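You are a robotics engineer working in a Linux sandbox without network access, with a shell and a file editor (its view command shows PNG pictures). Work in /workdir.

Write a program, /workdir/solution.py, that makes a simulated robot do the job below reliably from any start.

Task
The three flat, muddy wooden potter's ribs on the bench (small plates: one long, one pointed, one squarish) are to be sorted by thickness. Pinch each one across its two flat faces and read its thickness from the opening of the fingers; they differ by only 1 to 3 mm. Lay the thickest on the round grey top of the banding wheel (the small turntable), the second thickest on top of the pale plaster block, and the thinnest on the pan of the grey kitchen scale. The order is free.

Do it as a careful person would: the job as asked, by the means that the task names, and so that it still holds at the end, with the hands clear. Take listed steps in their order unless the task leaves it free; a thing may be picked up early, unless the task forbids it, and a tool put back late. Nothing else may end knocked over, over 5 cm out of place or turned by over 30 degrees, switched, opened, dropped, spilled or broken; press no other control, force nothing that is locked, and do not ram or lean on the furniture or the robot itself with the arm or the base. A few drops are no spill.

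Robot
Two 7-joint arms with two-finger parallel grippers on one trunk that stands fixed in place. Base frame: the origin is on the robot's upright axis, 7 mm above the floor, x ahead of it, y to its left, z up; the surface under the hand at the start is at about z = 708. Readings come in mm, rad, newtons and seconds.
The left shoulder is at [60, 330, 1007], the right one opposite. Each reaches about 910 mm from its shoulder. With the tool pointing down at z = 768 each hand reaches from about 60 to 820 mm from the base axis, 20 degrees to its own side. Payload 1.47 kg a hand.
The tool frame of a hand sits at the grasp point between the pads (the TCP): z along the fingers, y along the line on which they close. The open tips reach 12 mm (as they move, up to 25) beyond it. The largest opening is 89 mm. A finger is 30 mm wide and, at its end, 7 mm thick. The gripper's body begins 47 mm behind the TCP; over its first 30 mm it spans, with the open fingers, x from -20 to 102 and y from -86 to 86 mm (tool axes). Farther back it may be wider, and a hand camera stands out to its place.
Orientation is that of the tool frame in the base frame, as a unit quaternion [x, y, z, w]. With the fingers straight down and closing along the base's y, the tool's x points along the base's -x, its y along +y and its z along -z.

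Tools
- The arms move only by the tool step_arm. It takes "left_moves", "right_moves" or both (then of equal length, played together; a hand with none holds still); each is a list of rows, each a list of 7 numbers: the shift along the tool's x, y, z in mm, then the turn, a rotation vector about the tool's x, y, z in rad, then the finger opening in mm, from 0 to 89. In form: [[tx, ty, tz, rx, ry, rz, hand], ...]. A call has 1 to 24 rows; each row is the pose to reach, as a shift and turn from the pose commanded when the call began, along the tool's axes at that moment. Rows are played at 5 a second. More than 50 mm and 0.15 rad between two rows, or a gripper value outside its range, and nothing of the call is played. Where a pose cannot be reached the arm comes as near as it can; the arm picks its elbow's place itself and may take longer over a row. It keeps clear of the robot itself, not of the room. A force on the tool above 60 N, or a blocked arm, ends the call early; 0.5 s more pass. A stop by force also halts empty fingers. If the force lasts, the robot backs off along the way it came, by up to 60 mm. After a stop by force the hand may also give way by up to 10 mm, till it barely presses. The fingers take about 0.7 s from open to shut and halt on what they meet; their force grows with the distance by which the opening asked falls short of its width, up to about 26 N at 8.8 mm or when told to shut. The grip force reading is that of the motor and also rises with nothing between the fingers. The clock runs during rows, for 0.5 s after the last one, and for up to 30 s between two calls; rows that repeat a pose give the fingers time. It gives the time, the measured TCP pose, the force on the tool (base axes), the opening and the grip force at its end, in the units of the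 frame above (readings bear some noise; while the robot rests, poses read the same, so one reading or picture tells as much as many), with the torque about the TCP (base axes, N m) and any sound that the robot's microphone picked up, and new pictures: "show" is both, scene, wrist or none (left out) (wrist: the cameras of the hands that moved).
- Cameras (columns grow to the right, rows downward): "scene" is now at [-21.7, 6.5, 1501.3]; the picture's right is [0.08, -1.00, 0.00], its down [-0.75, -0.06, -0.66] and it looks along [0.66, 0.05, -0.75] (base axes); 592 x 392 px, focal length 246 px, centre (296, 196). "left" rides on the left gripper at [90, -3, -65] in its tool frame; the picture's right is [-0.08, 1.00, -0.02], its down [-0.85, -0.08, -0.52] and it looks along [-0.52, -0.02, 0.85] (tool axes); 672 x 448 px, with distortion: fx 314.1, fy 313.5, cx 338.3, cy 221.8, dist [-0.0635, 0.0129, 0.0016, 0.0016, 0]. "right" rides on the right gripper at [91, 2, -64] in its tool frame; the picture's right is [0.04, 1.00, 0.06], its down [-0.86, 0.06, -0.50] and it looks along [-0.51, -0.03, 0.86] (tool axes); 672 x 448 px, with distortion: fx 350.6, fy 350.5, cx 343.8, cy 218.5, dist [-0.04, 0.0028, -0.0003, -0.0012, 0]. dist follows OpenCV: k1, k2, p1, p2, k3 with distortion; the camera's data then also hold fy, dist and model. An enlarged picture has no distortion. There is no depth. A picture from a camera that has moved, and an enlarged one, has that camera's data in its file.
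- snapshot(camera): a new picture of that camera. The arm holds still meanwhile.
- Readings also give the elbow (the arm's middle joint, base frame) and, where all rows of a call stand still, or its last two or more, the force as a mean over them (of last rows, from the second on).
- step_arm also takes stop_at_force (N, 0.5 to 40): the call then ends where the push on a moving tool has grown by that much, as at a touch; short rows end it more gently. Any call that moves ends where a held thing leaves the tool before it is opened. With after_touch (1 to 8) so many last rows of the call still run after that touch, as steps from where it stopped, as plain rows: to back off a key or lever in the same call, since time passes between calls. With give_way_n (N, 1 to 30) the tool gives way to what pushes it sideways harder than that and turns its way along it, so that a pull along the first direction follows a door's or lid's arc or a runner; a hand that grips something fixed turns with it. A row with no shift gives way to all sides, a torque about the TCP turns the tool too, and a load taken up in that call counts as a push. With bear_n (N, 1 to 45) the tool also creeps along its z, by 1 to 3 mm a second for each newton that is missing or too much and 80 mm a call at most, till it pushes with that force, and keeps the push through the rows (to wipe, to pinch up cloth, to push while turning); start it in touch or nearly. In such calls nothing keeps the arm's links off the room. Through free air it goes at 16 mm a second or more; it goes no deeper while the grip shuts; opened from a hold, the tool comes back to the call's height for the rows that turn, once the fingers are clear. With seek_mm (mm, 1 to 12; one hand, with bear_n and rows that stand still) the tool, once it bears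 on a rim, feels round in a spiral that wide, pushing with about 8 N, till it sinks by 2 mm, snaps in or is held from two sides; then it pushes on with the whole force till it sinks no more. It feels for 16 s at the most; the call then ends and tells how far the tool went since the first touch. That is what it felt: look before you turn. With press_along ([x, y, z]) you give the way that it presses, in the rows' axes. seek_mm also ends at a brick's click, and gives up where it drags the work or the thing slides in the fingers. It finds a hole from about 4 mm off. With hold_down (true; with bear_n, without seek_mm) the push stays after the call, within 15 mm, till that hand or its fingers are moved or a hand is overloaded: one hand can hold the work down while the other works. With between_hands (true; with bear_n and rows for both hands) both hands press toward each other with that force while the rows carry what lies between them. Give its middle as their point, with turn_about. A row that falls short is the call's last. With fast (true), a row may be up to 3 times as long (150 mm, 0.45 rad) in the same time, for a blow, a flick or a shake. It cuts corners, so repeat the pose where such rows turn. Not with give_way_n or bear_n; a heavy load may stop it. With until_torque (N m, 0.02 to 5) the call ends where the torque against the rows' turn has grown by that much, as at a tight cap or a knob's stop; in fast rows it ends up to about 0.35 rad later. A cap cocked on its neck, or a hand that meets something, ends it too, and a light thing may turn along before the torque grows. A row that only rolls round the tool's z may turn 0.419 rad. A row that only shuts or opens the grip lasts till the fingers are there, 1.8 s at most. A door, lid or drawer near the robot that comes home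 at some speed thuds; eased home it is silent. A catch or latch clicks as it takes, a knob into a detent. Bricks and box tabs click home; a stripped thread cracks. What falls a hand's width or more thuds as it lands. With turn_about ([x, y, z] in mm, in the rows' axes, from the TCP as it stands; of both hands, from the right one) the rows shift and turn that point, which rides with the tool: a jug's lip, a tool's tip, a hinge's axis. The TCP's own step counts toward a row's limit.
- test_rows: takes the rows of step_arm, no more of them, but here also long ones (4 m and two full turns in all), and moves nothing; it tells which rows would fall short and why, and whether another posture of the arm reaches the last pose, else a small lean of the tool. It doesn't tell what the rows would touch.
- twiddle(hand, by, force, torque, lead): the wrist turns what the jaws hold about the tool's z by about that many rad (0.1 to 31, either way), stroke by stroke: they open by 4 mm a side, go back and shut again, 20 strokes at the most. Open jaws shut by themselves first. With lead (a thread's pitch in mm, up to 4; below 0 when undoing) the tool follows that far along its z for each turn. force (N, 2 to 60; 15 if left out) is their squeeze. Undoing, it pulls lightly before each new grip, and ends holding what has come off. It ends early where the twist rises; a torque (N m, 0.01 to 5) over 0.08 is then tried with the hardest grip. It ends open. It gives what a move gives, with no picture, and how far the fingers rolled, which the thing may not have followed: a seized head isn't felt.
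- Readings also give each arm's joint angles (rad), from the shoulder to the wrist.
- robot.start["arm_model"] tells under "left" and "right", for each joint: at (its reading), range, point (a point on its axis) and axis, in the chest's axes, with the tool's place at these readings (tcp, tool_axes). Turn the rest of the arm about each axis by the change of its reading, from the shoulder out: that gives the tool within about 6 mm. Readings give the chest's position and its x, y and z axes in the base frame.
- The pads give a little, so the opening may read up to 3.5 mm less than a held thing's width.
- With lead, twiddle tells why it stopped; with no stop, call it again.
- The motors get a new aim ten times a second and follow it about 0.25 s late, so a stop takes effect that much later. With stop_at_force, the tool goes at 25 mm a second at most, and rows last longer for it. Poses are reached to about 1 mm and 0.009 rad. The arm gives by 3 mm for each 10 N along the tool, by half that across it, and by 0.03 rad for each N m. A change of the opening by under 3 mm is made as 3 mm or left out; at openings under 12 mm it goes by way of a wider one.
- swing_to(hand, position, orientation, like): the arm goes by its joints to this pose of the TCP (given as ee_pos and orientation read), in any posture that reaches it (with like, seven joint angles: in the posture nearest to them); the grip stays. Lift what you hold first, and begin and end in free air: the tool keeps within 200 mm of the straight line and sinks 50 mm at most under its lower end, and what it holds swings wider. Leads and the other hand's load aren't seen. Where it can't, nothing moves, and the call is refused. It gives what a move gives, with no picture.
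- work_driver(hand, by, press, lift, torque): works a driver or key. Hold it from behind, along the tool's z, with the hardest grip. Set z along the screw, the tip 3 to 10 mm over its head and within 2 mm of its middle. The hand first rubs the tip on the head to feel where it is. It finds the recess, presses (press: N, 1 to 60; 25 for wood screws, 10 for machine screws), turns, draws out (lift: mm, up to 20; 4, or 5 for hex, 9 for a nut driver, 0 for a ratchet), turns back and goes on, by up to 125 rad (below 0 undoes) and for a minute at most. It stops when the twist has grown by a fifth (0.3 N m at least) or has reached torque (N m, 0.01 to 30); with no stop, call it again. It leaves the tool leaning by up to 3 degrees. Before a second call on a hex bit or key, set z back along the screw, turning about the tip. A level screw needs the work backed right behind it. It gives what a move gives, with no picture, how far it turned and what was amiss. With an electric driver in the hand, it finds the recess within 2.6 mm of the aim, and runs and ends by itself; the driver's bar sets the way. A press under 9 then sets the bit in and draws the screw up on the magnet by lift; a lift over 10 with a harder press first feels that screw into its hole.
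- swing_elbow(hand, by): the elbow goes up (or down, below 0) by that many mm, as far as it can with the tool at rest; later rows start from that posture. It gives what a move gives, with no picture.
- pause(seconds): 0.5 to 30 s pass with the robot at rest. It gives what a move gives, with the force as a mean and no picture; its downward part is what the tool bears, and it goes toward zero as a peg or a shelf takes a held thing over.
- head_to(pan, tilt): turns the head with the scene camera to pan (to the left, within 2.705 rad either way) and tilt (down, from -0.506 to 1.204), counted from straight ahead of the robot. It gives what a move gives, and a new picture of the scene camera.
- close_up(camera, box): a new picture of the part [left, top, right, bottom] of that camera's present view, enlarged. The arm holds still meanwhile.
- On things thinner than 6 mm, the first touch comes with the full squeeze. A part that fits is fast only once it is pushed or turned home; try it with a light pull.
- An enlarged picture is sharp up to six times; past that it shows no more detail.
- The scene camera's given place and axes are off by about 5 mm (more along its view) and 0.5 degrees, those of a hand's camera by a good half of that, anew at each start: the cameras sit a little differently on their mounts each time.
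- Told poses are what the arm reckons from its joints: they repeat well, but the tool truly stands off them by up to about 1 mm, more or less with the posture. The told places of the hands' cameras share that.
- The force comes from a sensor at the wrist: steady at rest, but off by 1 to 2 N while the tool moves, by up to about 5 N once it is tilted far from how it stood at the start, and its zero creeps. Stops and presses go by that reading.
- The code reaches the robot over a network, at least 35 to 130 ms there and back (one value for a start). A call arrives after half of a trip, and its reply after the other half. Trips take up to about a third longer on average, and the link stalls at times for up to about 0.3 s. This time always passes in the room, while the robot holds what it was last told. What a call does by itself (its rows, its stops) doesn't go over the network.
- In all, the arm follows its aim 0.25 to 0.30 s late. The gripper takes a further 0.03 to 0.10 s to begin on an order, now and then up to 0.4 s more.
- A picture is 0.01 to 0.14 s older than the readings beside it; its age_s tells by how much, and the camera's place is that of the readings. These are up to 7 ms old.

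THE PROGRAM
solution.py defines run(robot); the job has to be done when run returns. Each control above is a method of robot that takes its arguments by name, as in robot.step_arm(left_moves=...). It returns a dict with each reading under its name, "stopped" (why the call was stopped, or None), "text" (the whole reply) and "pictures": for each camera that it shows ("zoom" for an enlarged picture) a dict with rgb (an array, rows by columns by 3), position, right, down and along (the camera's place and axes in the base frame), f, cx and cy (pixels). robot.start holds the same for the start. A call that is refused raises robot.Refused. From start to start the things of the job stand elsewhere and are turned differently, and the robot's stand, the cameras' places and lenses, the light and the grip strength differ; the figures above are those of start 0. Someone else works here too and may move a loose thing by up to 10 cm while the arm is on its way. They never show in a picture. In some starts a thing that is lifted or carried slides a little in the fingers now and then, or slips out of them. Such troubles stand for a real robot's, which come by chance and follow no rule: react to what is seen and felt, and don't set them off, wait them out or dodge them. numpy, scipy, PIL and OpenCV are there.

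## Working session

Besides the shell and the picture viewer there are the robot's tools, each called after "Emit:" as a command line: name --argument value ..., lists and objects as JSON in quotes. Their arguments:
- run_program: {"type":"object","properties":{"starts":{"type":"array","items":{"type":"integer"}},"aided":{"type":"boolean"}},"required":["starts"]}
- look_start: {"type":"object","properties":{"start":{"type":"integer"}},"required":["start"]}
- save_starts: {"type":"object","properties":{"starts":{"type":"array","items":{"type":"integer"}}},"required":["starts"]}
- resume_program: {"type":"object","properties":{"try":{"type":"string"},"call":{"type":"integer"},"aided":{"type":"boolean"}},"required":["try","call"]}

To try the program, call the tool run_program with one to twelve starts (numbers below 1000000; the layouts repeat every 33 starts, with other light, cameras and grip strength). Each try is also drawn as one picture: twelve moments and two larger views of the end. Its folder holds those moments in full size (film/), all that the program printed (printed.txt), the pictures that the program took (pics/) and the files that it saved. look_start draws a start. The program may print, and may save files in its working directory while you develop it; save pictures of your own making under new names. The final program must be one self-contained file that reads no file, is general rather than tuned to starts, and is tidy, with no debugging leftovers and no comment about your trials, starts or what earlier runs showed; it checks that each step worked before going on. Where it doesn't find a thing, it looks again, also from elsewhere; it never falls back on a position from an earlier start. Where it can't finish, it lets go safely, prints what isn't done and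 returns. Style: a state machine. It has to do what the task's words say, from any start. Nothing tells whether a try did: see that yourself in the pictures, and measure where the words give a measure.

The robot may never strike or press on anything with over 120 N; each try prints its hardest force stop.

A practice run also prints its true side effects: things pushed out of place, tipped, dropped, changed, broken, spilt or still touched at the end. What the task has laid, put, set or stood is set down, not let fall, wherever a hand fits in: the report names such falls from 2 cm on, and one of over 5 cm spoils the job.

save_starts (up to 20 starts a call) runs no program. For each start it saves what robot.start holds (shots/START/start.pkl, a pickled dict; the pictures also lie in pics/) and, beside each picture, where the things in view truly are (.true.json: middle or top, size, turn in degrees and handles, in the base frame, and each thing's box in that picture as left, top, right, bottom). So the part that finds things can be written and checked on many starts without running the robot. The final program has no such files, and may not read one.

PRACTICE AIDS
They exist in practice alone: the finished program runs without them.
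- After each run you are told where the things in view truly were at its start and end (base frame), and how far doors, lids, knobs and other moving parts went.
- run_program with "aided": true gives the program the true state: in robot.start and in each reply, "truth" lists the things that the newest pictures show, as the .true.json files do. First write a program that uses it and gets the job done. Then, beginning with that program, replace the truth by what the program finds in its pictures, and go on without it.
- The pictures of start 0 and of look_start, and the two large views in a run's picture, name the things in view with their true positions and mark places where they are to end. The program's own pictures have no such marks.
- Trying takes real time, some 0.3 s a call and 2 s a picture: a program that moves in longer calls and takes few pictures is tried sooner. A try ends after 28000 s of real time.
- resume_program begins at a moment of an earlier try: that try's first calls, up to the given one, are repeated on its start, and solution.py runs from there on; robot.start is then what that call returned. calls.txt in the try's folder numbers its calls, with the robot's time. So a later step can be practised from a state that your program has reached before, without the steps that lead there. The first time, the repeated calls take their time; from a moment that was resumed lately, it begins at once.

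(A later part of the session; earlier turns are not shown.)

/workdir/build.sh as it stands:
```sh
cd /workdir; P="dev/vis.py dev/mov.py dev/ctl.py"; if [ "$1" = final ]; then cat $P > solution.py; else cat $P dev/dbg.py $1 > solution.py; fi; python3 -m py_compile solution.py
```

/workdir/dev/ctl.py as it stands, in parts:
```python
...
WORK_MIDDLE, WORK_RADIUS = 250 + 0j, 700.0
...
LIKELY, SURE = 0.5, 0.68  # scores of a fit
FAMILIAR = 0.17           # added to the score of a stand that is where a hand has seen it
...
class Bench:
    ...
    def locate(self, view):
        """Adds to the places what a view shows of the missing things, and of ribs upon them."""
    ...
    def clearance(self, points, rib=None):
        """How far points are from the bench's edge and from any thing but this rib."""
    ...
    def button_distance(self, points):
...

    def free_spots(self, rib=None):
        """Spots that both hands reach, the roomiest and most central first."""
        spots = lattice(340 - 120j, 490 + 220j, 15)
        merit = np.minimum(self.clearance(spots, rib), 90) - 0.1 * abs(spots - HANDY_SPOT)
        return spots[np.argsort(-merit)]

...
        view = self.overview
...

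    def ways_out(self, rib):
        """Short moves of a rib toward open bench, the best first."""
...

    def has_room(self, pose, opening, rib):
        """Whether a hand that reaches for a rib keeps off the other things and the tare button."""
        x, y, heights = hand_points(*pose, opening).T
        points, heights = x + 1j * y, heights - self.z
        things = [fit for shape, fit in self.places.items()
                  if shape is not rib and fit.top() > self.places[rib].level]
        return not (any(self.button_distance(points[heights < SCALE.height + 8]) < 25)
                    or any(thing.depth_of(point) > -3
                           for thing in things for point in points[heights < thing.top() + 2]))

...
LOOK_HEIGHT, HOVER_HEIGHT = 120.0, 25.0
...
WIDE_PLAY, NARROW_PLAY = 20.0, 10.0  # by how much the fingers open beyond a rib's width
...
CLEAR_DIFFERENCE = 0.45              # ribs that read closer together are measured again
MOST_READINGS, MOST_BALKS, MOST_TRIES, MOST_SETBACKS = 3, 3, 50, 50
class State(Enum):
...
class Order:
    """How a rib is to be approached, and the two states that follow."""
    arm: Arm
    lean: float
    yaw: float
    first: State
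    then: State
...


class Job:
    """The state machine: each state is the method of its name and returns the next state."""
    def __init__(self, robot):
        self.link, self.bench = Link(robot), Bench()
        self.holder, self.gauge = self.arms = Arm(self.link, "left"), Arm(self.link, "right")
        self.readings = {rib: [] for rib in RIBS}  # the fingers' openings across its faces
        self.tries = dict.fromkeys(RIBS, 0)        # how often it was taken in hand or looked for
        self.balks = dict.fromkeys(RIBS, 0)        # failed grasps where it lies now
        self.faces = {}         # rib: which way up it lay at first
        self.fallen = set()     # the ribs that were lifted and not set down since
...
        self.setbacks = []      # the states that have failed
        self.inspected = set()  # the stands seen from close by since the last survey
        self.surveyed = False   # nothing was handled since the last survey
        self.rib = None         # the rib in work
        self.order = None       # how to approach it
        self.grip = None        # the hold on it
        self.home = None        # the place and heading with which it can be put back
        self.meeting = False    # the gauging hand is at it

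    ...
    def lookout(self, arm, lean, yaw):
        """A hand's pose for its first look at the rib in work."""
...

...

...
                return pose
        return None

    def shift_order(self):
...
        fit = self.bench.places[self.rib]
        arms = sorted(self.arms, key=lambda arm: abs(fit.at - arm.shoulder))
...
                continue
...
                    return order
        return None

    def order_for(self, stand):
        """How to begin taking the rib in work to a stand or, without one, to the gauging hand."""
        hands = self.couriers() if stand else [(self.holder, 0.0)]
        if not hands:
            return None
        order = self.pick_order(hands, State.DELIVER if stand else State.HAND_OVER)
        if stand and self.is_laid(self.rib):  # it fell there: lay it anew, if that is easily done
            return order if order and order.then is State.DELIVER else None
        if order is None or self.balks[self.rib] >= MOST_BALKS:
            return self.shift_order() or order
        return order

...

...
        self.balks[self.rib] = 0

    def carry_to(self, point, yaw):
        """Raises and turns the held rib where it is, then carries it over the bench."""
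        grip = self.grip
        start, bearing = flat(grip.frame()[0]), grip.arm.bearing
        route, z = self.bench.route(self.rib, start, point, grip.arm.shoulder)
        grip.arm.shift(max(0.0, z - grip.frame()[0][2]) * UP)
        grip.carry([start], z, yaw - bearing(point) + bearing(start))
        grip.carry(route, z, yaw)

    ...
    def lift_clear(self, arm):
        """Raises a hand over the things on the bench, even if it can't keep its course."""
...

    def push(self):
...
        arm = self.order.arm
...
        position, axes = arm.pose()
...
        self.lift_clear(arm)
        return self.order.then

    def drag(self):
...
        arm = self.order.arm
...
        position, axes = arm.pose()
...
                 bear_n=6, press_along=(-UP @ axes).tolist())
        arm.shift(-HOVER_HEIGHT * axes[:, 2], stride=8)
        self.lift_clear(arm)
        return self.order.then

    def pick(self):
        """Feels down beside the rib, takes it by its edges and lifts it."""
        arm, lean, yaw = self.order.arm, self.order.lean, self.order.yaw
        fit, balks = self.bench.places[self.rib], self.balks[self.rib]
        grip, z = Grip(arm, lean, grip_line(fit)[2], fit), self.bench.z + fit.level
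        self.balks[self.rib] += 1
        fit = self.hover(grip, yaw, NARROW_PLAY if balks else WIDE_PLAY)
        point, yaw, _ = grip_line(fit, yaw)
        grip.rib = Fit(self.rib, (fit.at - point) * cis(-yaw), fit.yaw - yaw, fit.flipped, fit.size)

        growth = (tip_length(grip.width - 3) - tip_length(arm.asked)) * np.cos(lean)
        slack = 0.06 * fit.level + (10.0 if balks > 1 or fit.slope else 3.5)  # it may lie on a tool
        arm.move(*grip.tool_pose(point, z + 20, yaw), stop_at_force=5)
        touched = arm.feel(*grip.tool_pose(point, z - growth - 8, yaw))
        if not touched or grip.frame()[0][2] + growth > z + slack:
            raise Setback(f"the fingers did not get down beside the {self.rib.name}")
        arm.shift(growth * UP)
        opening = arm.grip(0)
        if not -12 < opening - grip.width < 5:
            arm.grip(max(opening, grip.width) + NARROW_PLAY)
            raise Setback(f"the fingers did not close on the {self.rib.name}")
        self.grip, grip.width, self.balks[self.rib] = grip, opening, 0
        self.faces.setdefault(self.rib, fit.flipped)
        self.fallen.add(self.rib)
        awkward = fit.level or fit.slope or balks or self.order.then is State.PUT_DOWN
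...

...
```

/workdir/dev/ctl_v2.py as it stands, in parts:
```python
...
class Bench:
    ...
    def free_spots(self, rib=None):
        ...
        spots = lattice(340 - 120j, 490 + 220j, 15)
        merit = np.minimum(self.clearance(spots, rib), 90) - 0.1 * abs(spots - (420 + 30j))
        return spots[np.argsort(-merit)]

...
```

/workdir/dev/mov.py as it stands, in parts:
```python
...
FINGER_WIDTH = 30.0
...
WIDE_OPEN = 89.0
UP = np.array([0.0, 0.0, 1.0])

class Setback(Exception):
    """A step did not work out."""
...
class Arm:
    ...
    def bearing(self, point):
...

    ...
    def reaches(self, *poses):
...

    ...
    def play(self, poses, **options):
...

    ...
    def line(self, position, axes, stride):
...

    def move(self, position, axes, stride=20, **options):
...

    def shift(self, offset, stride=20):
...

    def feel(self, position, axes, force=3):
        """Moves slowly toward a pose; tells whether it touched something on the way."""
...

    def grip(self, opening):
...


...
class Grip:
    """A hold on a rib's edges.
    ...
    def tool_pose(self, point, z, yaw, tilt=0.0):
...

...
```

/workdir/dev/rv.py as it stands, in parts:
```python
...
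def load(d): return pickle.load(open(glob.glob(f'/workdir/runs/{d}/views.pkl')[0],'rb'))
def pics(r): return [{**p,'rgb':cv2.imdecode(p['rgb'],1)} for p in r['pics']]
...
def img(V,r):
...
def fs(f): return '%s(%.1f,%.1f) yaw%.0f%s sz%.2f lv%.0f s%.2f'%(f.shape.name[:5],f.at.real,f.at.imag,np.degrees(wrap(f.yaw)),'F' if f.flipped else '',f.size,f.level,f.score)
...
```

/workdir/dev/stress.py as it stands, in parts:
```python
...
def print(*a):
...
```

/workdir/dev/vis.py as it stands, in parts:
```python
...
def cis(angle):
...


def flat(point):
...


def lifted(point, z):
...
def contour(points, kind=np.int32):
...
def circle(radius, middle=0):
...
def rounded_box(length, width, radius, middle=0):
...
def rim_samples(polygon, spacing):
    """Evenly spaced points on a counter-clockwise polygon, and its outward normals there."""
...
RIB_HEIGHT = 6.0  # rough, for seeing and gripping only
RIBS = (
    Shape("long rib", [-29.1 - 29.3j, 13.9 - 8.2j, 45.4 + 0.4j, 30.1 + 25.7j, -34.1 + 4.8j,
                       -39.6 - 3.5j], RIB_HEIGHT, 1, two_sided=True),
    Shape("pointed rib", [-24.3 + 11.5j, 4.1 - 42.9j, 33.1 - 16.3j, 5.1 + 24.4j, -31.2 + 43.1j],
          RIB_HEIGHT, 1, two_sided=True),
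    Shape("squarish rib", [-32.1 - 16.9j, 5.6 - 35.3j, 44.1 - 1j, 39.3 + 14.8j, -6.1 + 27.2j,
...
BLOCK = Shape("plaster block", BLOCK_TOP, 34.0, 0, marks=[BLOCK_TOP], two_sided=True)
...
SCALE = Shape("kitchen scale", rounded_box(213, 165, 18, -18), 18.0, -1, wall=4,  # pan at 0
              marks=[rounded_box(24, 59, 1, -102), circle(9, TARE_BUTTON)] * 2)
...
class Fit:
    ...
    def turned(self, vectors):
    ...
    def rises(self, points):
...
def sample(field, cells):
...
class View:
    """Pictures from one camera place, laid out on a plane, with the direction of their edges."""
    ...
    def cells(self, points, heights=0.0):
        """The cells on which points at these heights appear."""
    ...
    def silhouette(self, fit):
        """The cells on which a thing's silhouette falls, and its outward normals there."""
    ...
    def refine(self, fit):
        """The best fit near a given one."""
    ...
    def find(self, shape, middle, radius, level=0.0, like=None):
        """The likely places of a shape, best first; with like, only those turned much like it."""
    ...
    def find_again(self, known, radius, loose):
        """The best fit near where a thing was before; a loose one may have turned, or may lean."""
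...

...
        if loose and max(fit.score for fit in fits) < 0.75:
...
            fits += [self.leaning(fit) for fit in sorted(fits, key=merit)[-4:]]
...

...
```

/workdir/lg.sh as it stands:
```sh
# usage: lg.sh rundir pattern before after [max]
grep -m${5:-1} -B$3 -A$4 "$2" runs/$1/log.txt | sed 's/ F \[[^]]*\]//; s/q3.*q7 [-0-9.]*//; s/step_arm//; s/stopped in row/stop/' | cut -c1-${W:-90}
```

```bash
cd /workdir
python3 - <<'EOF'
def sub(s,a,b):
    assert s.count(a)==1,(s.count(a),a)
    return s.replace(a,b)
v=open('dev/vis.py').read()
v=sub(v,"fits = self.find(known.shape, known.at, radius, like=known) + [self.refine(known)]","fits = [self.refine(known), *self.find(known.shape, known.at, radius, known.level, known)]")
v=sub(v,"fits += self.find(known.shape, known.at, radius)","fits += self.find(known.shape, known.at, radius, known.level)")
open('dev/vis.py','w').write(v)
s=open('dev/ctl.py').read()
a=s.index("    def ways_out(self"); b=s.index("    def has_room(self")
s=s[:a]+'''    def surroundings(self, rib):
        """A function that gives, for offsets from a rib's middle, the distance to other things."""
        view = self.overview
        fit = view.find_again(self.places[rib], 25, loose=False)
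        busy, outline = view.busy().astype(np.uint8), contour(view.silhouette(fit)[0])
        cv2.fillPoly(busy, [outline], 0)
        cv2.polylines(busy, [outline], True, 0, 12)
        distances = ndimage.distance_transform_edt(busy == 0) * view.step
        return lambda offsets: sample(distances, view.cells(fit.at + offsets, fit.level))

    def ways_out(self, rib):
        """Short moves of a rib toward open bench, the best first."""
        fit, ways = self.places[rib], circle(45)[::2]
        swept = fit.turned(rib.points)[:, None, None] + np.linspace(0.2 * ways, ways, 5)
        room = self.clearance(fit.at + np.outer((0.5, 1, 2), ways), rib).sum(0) * (fit.level == 0)
        merit = (room - 40 * (self.surroundings(rib)(swept).min(0) < 1).sum(0)
                 + np.minimum(self.button_distance(fit.at + ways), 110)
                 - 0.3 * abs(fit.at + ways - HANDY_SPOT))
        return ways[np.argsort(-merit)[:2 * len(ways) // 3]]

'''+s[b:]
s=sub(s,"abs(spots - (420 + 30j))","abs(spots - HANDY_SPOT)")
s=sub(s,"LIKELY, SURE = 0.5","HANDY_SPOT = 420 + 30j    # where both hands work most easily\nLIKELY, SURE = 0.5")
s=sub(s,"    then: State\n","    then: State\n    way: complex = 0j  # of a push or a drag\n")
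s=sub(s,"        self.setbacks = []  ","        self.shifts = []        # the pushes and drags that were tried, each with its place\n        self.setbacks = []  ")
a=s.index("    def push_line(self"); b=s.index("    def order_for(self")
s=s[:a]+'''    def shift_pose(self, order, room):
        """Where shut fingertips begin a drag or a push of the rib in work, if their way is free."""
        fit, way = self.bench.places[self.rib], order.way
        point, grounds = fit.at, [RIB_HEIGHT]
        if order.first is State.PUSH:
            point += way * (((fit.outline() - fit.at) / way).real.min() - 22 / abs(way))
            crest = RIB_HEIGHT + np.ptp(fit.rises(self.rib.outline))
            grounds = [ground for ground in (0, SCALE.height, BLOCK.height) if ground + 4 < crest]
        for ground in grounds:
            pose = Grip(order.arm, order.lean, 0, fit).tool_pose(
                point, self.bench.z + fit.level + ground + SHIFT_HEIGHT, order.yaw)
            track = np.linspace(0, PUSH_SHARE * way, 15)[:, None] + SHUT_TIPS * cis(order.yaw)
            if ((ground > 0 or room(point - fit.at + track).min() > 2)
                    and self.bench.has_room(pose, 0, self.rib) and order.arm.reaches(pose)):
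                return pose
        return None

    def shift_order(self):
        """The best push, or else drag, of the rib in work that was not tried where it lies."""
        fit = self.bench.places[self.rib]
        arms = sorted(self.arms, key=lambda arm: abs(fit.at - arm.shoulder))
        room, ways = self.bench.surroundings(self.rib), self.bench.ways_out(self.rib)
        tried = [order for place, order in self.shifts if abs(place - fit.at) < 20]
        for lean, kind, way in product((0.0, 0.3, 0.5, 0.7), (State.PUSH, State.DRAG), ways):
            if any(order.first is kind and abs(order.way - way) < 25 for order in tried):
                continue
            for twist, arm in product((0, -0.7, 0.7, -1.4, 1.4), arms):
                order = Order(arm, lean, arm.bearing(fit.at) + twist, kind, State.SURVEY, way)
                if self.shift_pose(order, room) and arm.reaches(self.lookout(arm, lean, order.yaw)):
                    return order
        return None

'''+s[b:]
a=s.index("    def push(self):"); b=s.index("    def pick(self):")
s=s[:a]+'''    def push(self):
        """Pushes a rib that the fingers can't get round into the open, with their shut tips."""
        arm = self.order.arm
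        self.lower_tips(0)
        arm.shift(1.2 * UP)
        position, axes = arm.pose()
        arm.feel(position + lifted(PUSH_SHARE * self.order.way, 0), axes, force=5)
        self.lift_clear(arm)
        return self.order.then

    def drag(self):
        """Draws a rib that can't be pushed into the open, under the shut fingertips."""
        arm = self.order.arm
        self.lower_tips(12)
        position, axes = arm.pose()
        arm.play(arm.line(position + lifted(self.order.way, 0), axes, 2.5),
                 bear_n=6, press_along=(-UP @ axes).tolist())
        arm.shift(-HOVER_HEIGHT * axes[:, 2], stride=8)
        self.lift_clear(arm)
        return self.order.then

'''+s[b:]
s=sub(s,'''    def carry_to(self''','''    def lower_tips(self, slack):
        """Feels down with shut fingers to where a push or a drag begins."""
        order, fit = self.order, self.bench.places[self.rib]
        position, axes = order.start
        self.shifts.append((fit.at, order))
        order.arm.grip(0)
        order.arm.move(position + 60 * UP, axes, stop_at_force=5)
        order.arm.move(position + (slack + 12) * UP, axes, stop_at_force=5)
        order.arm.feel(position - (SHIFT_HEIGHT + 6) * UP, axes)
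        if order.arm.pose()[0][2] > position[2] + slack:
            raise Setback(f"the fingertips did not get down to the {self.rib.name}")
        self.balks[self.rib] = 0

    def carry_to(self''')
s=sub(s,"    way: complex = 0j  # of a push or a drag\n","    way: complex = 0j    # of a push or a drag\n    start: tuple = None  # the pose from which that begins\n")
s=sub(s,'''                if self.shift_pose(order, room) and arm.reaches(self.lookout(arm, lean, order.yaw)):
''','''                order.start = self.shift_pose(order, room)
                if order.start and arm.reaches(self.lookout(arm, lean, order.yaw)):
''')
s=sub(s,"CLEAR_DIFFERENCE = 0.45","SHIFT_HEIGHT = 3.0                   # shut fingertips have to get this near to their ground\nPUSH_SHARE = 1.25                    # the fingertips' way, against that of a pushed rib\nCLEAR_DIFFERENCE = 0.45")
open('dev/ctl.py','w').write(s)
m=open('dev/mov.py').read()
m=sub(m,"WIDE_OPEN = 89.0\n","SHUT_TIPS = rim_samples(rounded_box(FINGER_WIDTH, 18, 1), 4.0)[0]\nWIDE_OPEN = 89.0\n")
open('dev/mov.py','w').write(m)
EOF
awk 'length>100{print FILENAME": "FNR}' dev/vis.py dev/mov.py dev/ctl.py; sh build.sh final; cat > dev/t10.py <<'EOF'
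import sys,pickle,time,types; sys.path.insert(0,'/workdir')
import rv
from solution import *
start=pickle.load(open('/workdir/shots/13/start.pkl','rb')); ims=[]
for d,i,k in (('017_start13',0,2),('017_start22',0,2),('017_start14',0,0),('014_start3',10,1)):
    r=rv.load(d)[i]; J=Job(types.SimpleNamespace(start=start)); B=J.bench; B.z=r['args'][3][2]
    V=B.overview=View(rv.pics(r),*r['args']); B.locate(V); J.rib=RIBS[k]; f=B.places[J.rib]; t=time.time(); o=J.shift_order()
    print(d,rv.fs(f),o and (o.arm.side,o.lean,o.first,np.round(o.way)),'%.1fs'%(time.time()-t))
    im=rv.img(V,r); im[B.surroundings(J.rib)(V.grid-f.at)<.5]//=2
    if o:
        p=flat(o.start[0])
        for sh in (0,PUSH_SHARE): cv2.polylines(im,[contour(V.cells(p+sh*o.way+SHUT_TIPS*cis(o.yaw)))],True,(0,0,255) if sh else (255,0,0))
    c=V.cells(f.at); x,y=int(c.real),int(c.imag); ims.append(im[y-130:y+130,x-130:x+130].transpose(1,0,2)[::-1,::-1,::-1])
cv2.imwrite('/workdir/a.png',np.hstack(ims))
EOF
cd dev; python3 t10.py
```

```text
017_start13 squar(442.9,-22.2) yaw62 sz1.00 lv0 s0.79 ('left', 0.0, <State.PUSH: 7>, np.complex128(-15+42j)) 0.3s
017_start22 squar(494.9,-114.4) yaw136 sz1.01 lv0 s0.87 ('left', 0.0, <State.PUSH: 7>, np.complex128(-44+8j)) 0.3s
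017_start14 long (538.5,221.2) yaw51 sz1.05 lv0 s0.84 ('left', 0.0, <State.PUSH: 7>, np.complex128(-22+39j)) 0.3s
014_start3 point(594.3,-154.3) yaw-16F sz1.04 lv0 s0.61 ('right', 0.0, <State.PUSH: 7>, np.complex128(-23-39j)) 0.4s
```

View /workdir/a.png

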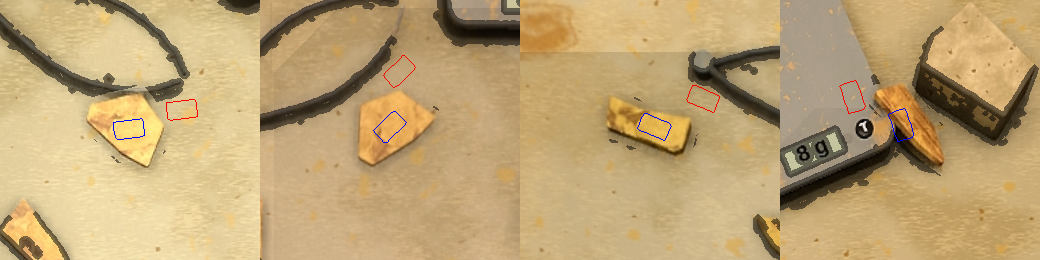

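```bash
cd /workdir; python3 - <<'EOF'
def sub(s,a,b):
    assert s.count(a)==1,(s.count(a),a)
    return s.replace(a,b)
s=open('dev/ctl.py').read()
a=s.index("        for ground in grounds:\n            pose = Grip(order.arm"); b=s.index("    def shift_order(self")
s=s[:a]+'''        tips, track = Grip(order.arm, order.lean, 0, fit), np.linspace(0, PUSH_SHARE * way, 8)
        if room(point - fit.at + track[:, None] + SHUT_TIPS * cis(order.yaw)).min() < 4.5:
            grounds = [ground for ground in grounds if ground > 0]
        for ground in grounds:
            z = self.bench.z + fit.level + ground + SHIFT_HEIGHT
            poses = [tips.tool_pose(point + step, z, order.yaw) for step in track]
            if (all(self.bench.has_room(pose, 0, self.rib) for pose in poses)
                    and order.arm.reaches(poses[0], poses[-1])):
                return tips.tool_pose(point - fit.at, z, order.yaw)
        return None

'''+s[b:]
s=sub(s,"# the pose from which that begins","# the pose from which that begins, counted from the rib")
s=sub(s,"        position, axes = order.start\n","        position, axes = order.start[0] + lifted(fit.at, 0), order.start[1]\n")
s=sub(s,'''        distances = ndimage.distance_transform_edt(busy == 0) * view.step
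        return lambda''','''        distances = ndimage.distance_transform_edt(~ndimage.binary_opening(busy, iterations=2))
        return lambda''')
s=sub(s,"return lambda offsets: sample(distances,","return lambda offsets: view.step * sample(distances,")
open('dev/ctl.py','w').write(s)
EOF
awk 'length>100{print FILENAME": "FNR": "$0}' dev/vis.py dev/mov.py dev/ctl.py; sh build.sh final; cd dev; python3 t10.py; cd ..; sh build.sh
```

```text
dev/ctl.py: 113:         return lambda offsets: view.step * sample(distances, view.cells(fit.at + offsets, fit.level))
017_start13 squar(442.9,-22.2) yaw62 sz1.00 lv0 s0.79 ('left', 0.0, <State.PUSH: 7>, np.complex128(-8+44j)) 0.3s
017_start22 squar(494.9,-114.4) yaw136 sz1.01 lv0 s0.87 ('left', 0.0, <State.PUSH: 7>, np.complex128(-44+8j)) 0.3s
017_start14 long (538.5,221.2) yaw51 sz1.05 lv0 s0.84 ('left', 0.0, <State.PUSH: 7>, np.complex128(-15+42j)) 0.3s
014_start3 point(594.3,-154.3) yaw-16F sz1.04 lv0 s0.61 ('right', 0.0, <State.PUSH: 7>, np.complex128(-23-39j)) 0.4s
```

Emit:
run_program --starts '[13]' --aided true

```text
start 13: the program ran to its end; ended at 478 s after 296 calls; force stops 0; side effects: none; picture: runs/018_start13/film.png
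truly, at the start (base frame, mm): long wooden rib middle [472.0, 206.0, 710.0], turned 65.0 degrees; banding wheel top [777.0, 186.0, 787.0], turned -96.0 degrees; pointed wooden rib middle [334.0, 73.0, 709.0], turned 102.0 degrees; plaster block middle [392.0, -366.0, 723.0], turned 102.0 degrees; square wooden rib middle [456.0, -21.0, 709.0], turned 62.0 degrees; kitchen scale pan top [721.0, -151.0, 724.0], turned -65.0 degrees; kitchen scale tare button middle [649.0, -245.0, 726.0], slid to -0.0 (shut 0.0, open 2.0); calliper leg middle [535.0, 59.0, 715.0], turned to 0.0 degrees (shut 0.0, open 70.0); kitchen scale middle [704.0, -159.0, 715.0], turned -65.0 degrees; lid callipers middle [566.0, 27.0, 709.0], turned -114.0 degrees; red glaze brush middle [693.0, -345.0, 713.0], turned -8.0 degrees; black slip brush middle [686.0, -409.0, 713.0], turned 8.0 degrees; middle-sized clay ball middle [646.0, 398.0, 737.0]; banding wheel top middle [777.0, 186.0, 779.0], turned to -0.0 degrees (shut 0.0, open 360.0)
truly, at the end (base frame, mm): long wooden rib middle [779.0, 189.0, 791.0], turned 147.0 degrees; banding wheel top [777.0, 186.0, 787.0], turned -96.0 degrees; pointed wooden rib middle [386.0, -367.0, 743.0], turned 89.0 degrees; plaster block middle [392.0, -366.0, 723.0], turned 102.0 degrees; square wooden rib middle [722.0, -154.0, 727.0], turned 34.0 degrees; kitchen scale pan top [721.0, -151.0, 724.0], turned -65.0 degrees; wet clay dab middle [558.0, 693.0, 719.0]; muddy round sponge middle [593.0, 624.0, 718.0]
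truly, parts that move: kitchen scale tare button slides from 0 (shut) to 2 (open) mm: -0 at the start, -0 to -0 on the way, -0 at the end; calliper leg turns from 0 (shut) to 70 (open) degrees: 0 at the start, 0 to 0 on the way, 0 at the end; banding wheel top turns from 0 (shut) to 360 (open) degrees: -0 at the start, -0 to -0 on the way, -0 at the end; left cupboard door turns from 0 (shut) to 100 (open) degrees: 0 at the start, 0 to 0 on the way, 0 at the end; top bench drawer slides from 0 (shut) to 360 (open) mm: 0 at the start, 0 to 0 on the way, 0 at the end; middle bench drawer slides from 0 (shut) to 360 (open) mm: -0 at the start, -0 to -0 on the way, -0 at the end; right cupboard door turns from 0 (shut) to 100 (open) degrees: 0 at the start, 0 to 0 on the way, 0 at the end
PICK: the long rib is not where it was
Across the long rib the fingers read 7.9 mm.
Across the pointed rib the fingers read 5.9 mm.
PICK: the fingers did not get down beside the squarish rib
PICK: the fingers did not get down beside the squarish rib
PICK: the fingers did not get down beside the squarish rib
Across the squarish rib the fingers read 5.3 mm.
The long rib lies on the banding wheel.
The pointed rib lies on the plaster block.
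The squarish rib lies on the kitchen scale.
```

```bash
cd /workdir; python3 st.py 018; sh lg.sh 018_start13 "== push" 0 12
```

```text
runs/018_start13 . pick-l:l0.0 [36 long rib gone] . pick-l:l0.0 M put . pick-p:l0.0 M put . pick-s:l0.0 [194 no get down beside squarish rib] . pick-s:l0.0 [224 no get down beside squarish rib] . pick-s:l0.0 [254 no get down beside squarish rib] . push-s:r0.0 . pick-s:l0.0 M put . pick-l:l0.1 . pick-p:r0.0 . pick-s:r0.0
== push squarish rib ('right', 0.0) bench 705.8 cpu 46
  #159 267.5  r [446.7, -22.7, 849.8] op 0.0 g 16.7   
  #160 271.7  r [476.9, 41.9, 793.7] op 0.0 g 15.3   
  #161 274.2  r [476.6, 41.4, 745.3] op 0.0 g 15.7   
  #162 276.4  r [476.2, 41.5, 730.3] op 0.0 g 16.2  stop 8 (right hand): the force on the 
  #163 277.1  r [476.1, 41.4, 731.4] op 0.0 g 16.3   
  #164 282.3  r [457.3, -11.2, 731.9] op 0.0 g 15.8   
     TRUE square [445.0, -65.0, 709.0] 63.0 0
  #165 283.5  r [457.4, -11.5, 771.7] op 0.0 g 16.2   
     TRUE square [444.0, -66.0, 709.0] 63.0 0
  #166 285.2  r [457.2, -11.6, 877.2] op 0.0 g 16.2   
== survey squarish rib ('right', 0.0) bench 705.8 cpu 47
  #167 288.4 swing_to r [280.9, -569.9, 1021.8] op 0.0 g 16.3   
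```

```bash
cd /workdir; python3 - <<'EOF'
s=open('dev/ctl.py').read()
s=s.replace('''        distances = ndimage.distance_transform_edt(~ndimage.binary_opening(busy, iterations=2))
        return lambda offsets: view.step * sample(''','''        free = ~ndimage.binary_opening(busy, iterations=2)
        distances = ndimage.distance_transform_edt(free) * view.step
        return lambda offsets: sample(''')
open('dev/ctl.py','w').write(s)
EOF
awk 'length>100{print FILENAME": "FNR": "$0}' dev/vis.py dev/mov.py dev/ctl.py; sh build.sh; rm -f runs/00[6-9]*/views.pkl runs/01[1256]*/views.pkl; rm -rf runs/00[6-9]*/pics runs/01[0-6]*/pics; df -h . | tail -1
```

```text
/dev/vda        252G  3.3G   78G   4% /
```

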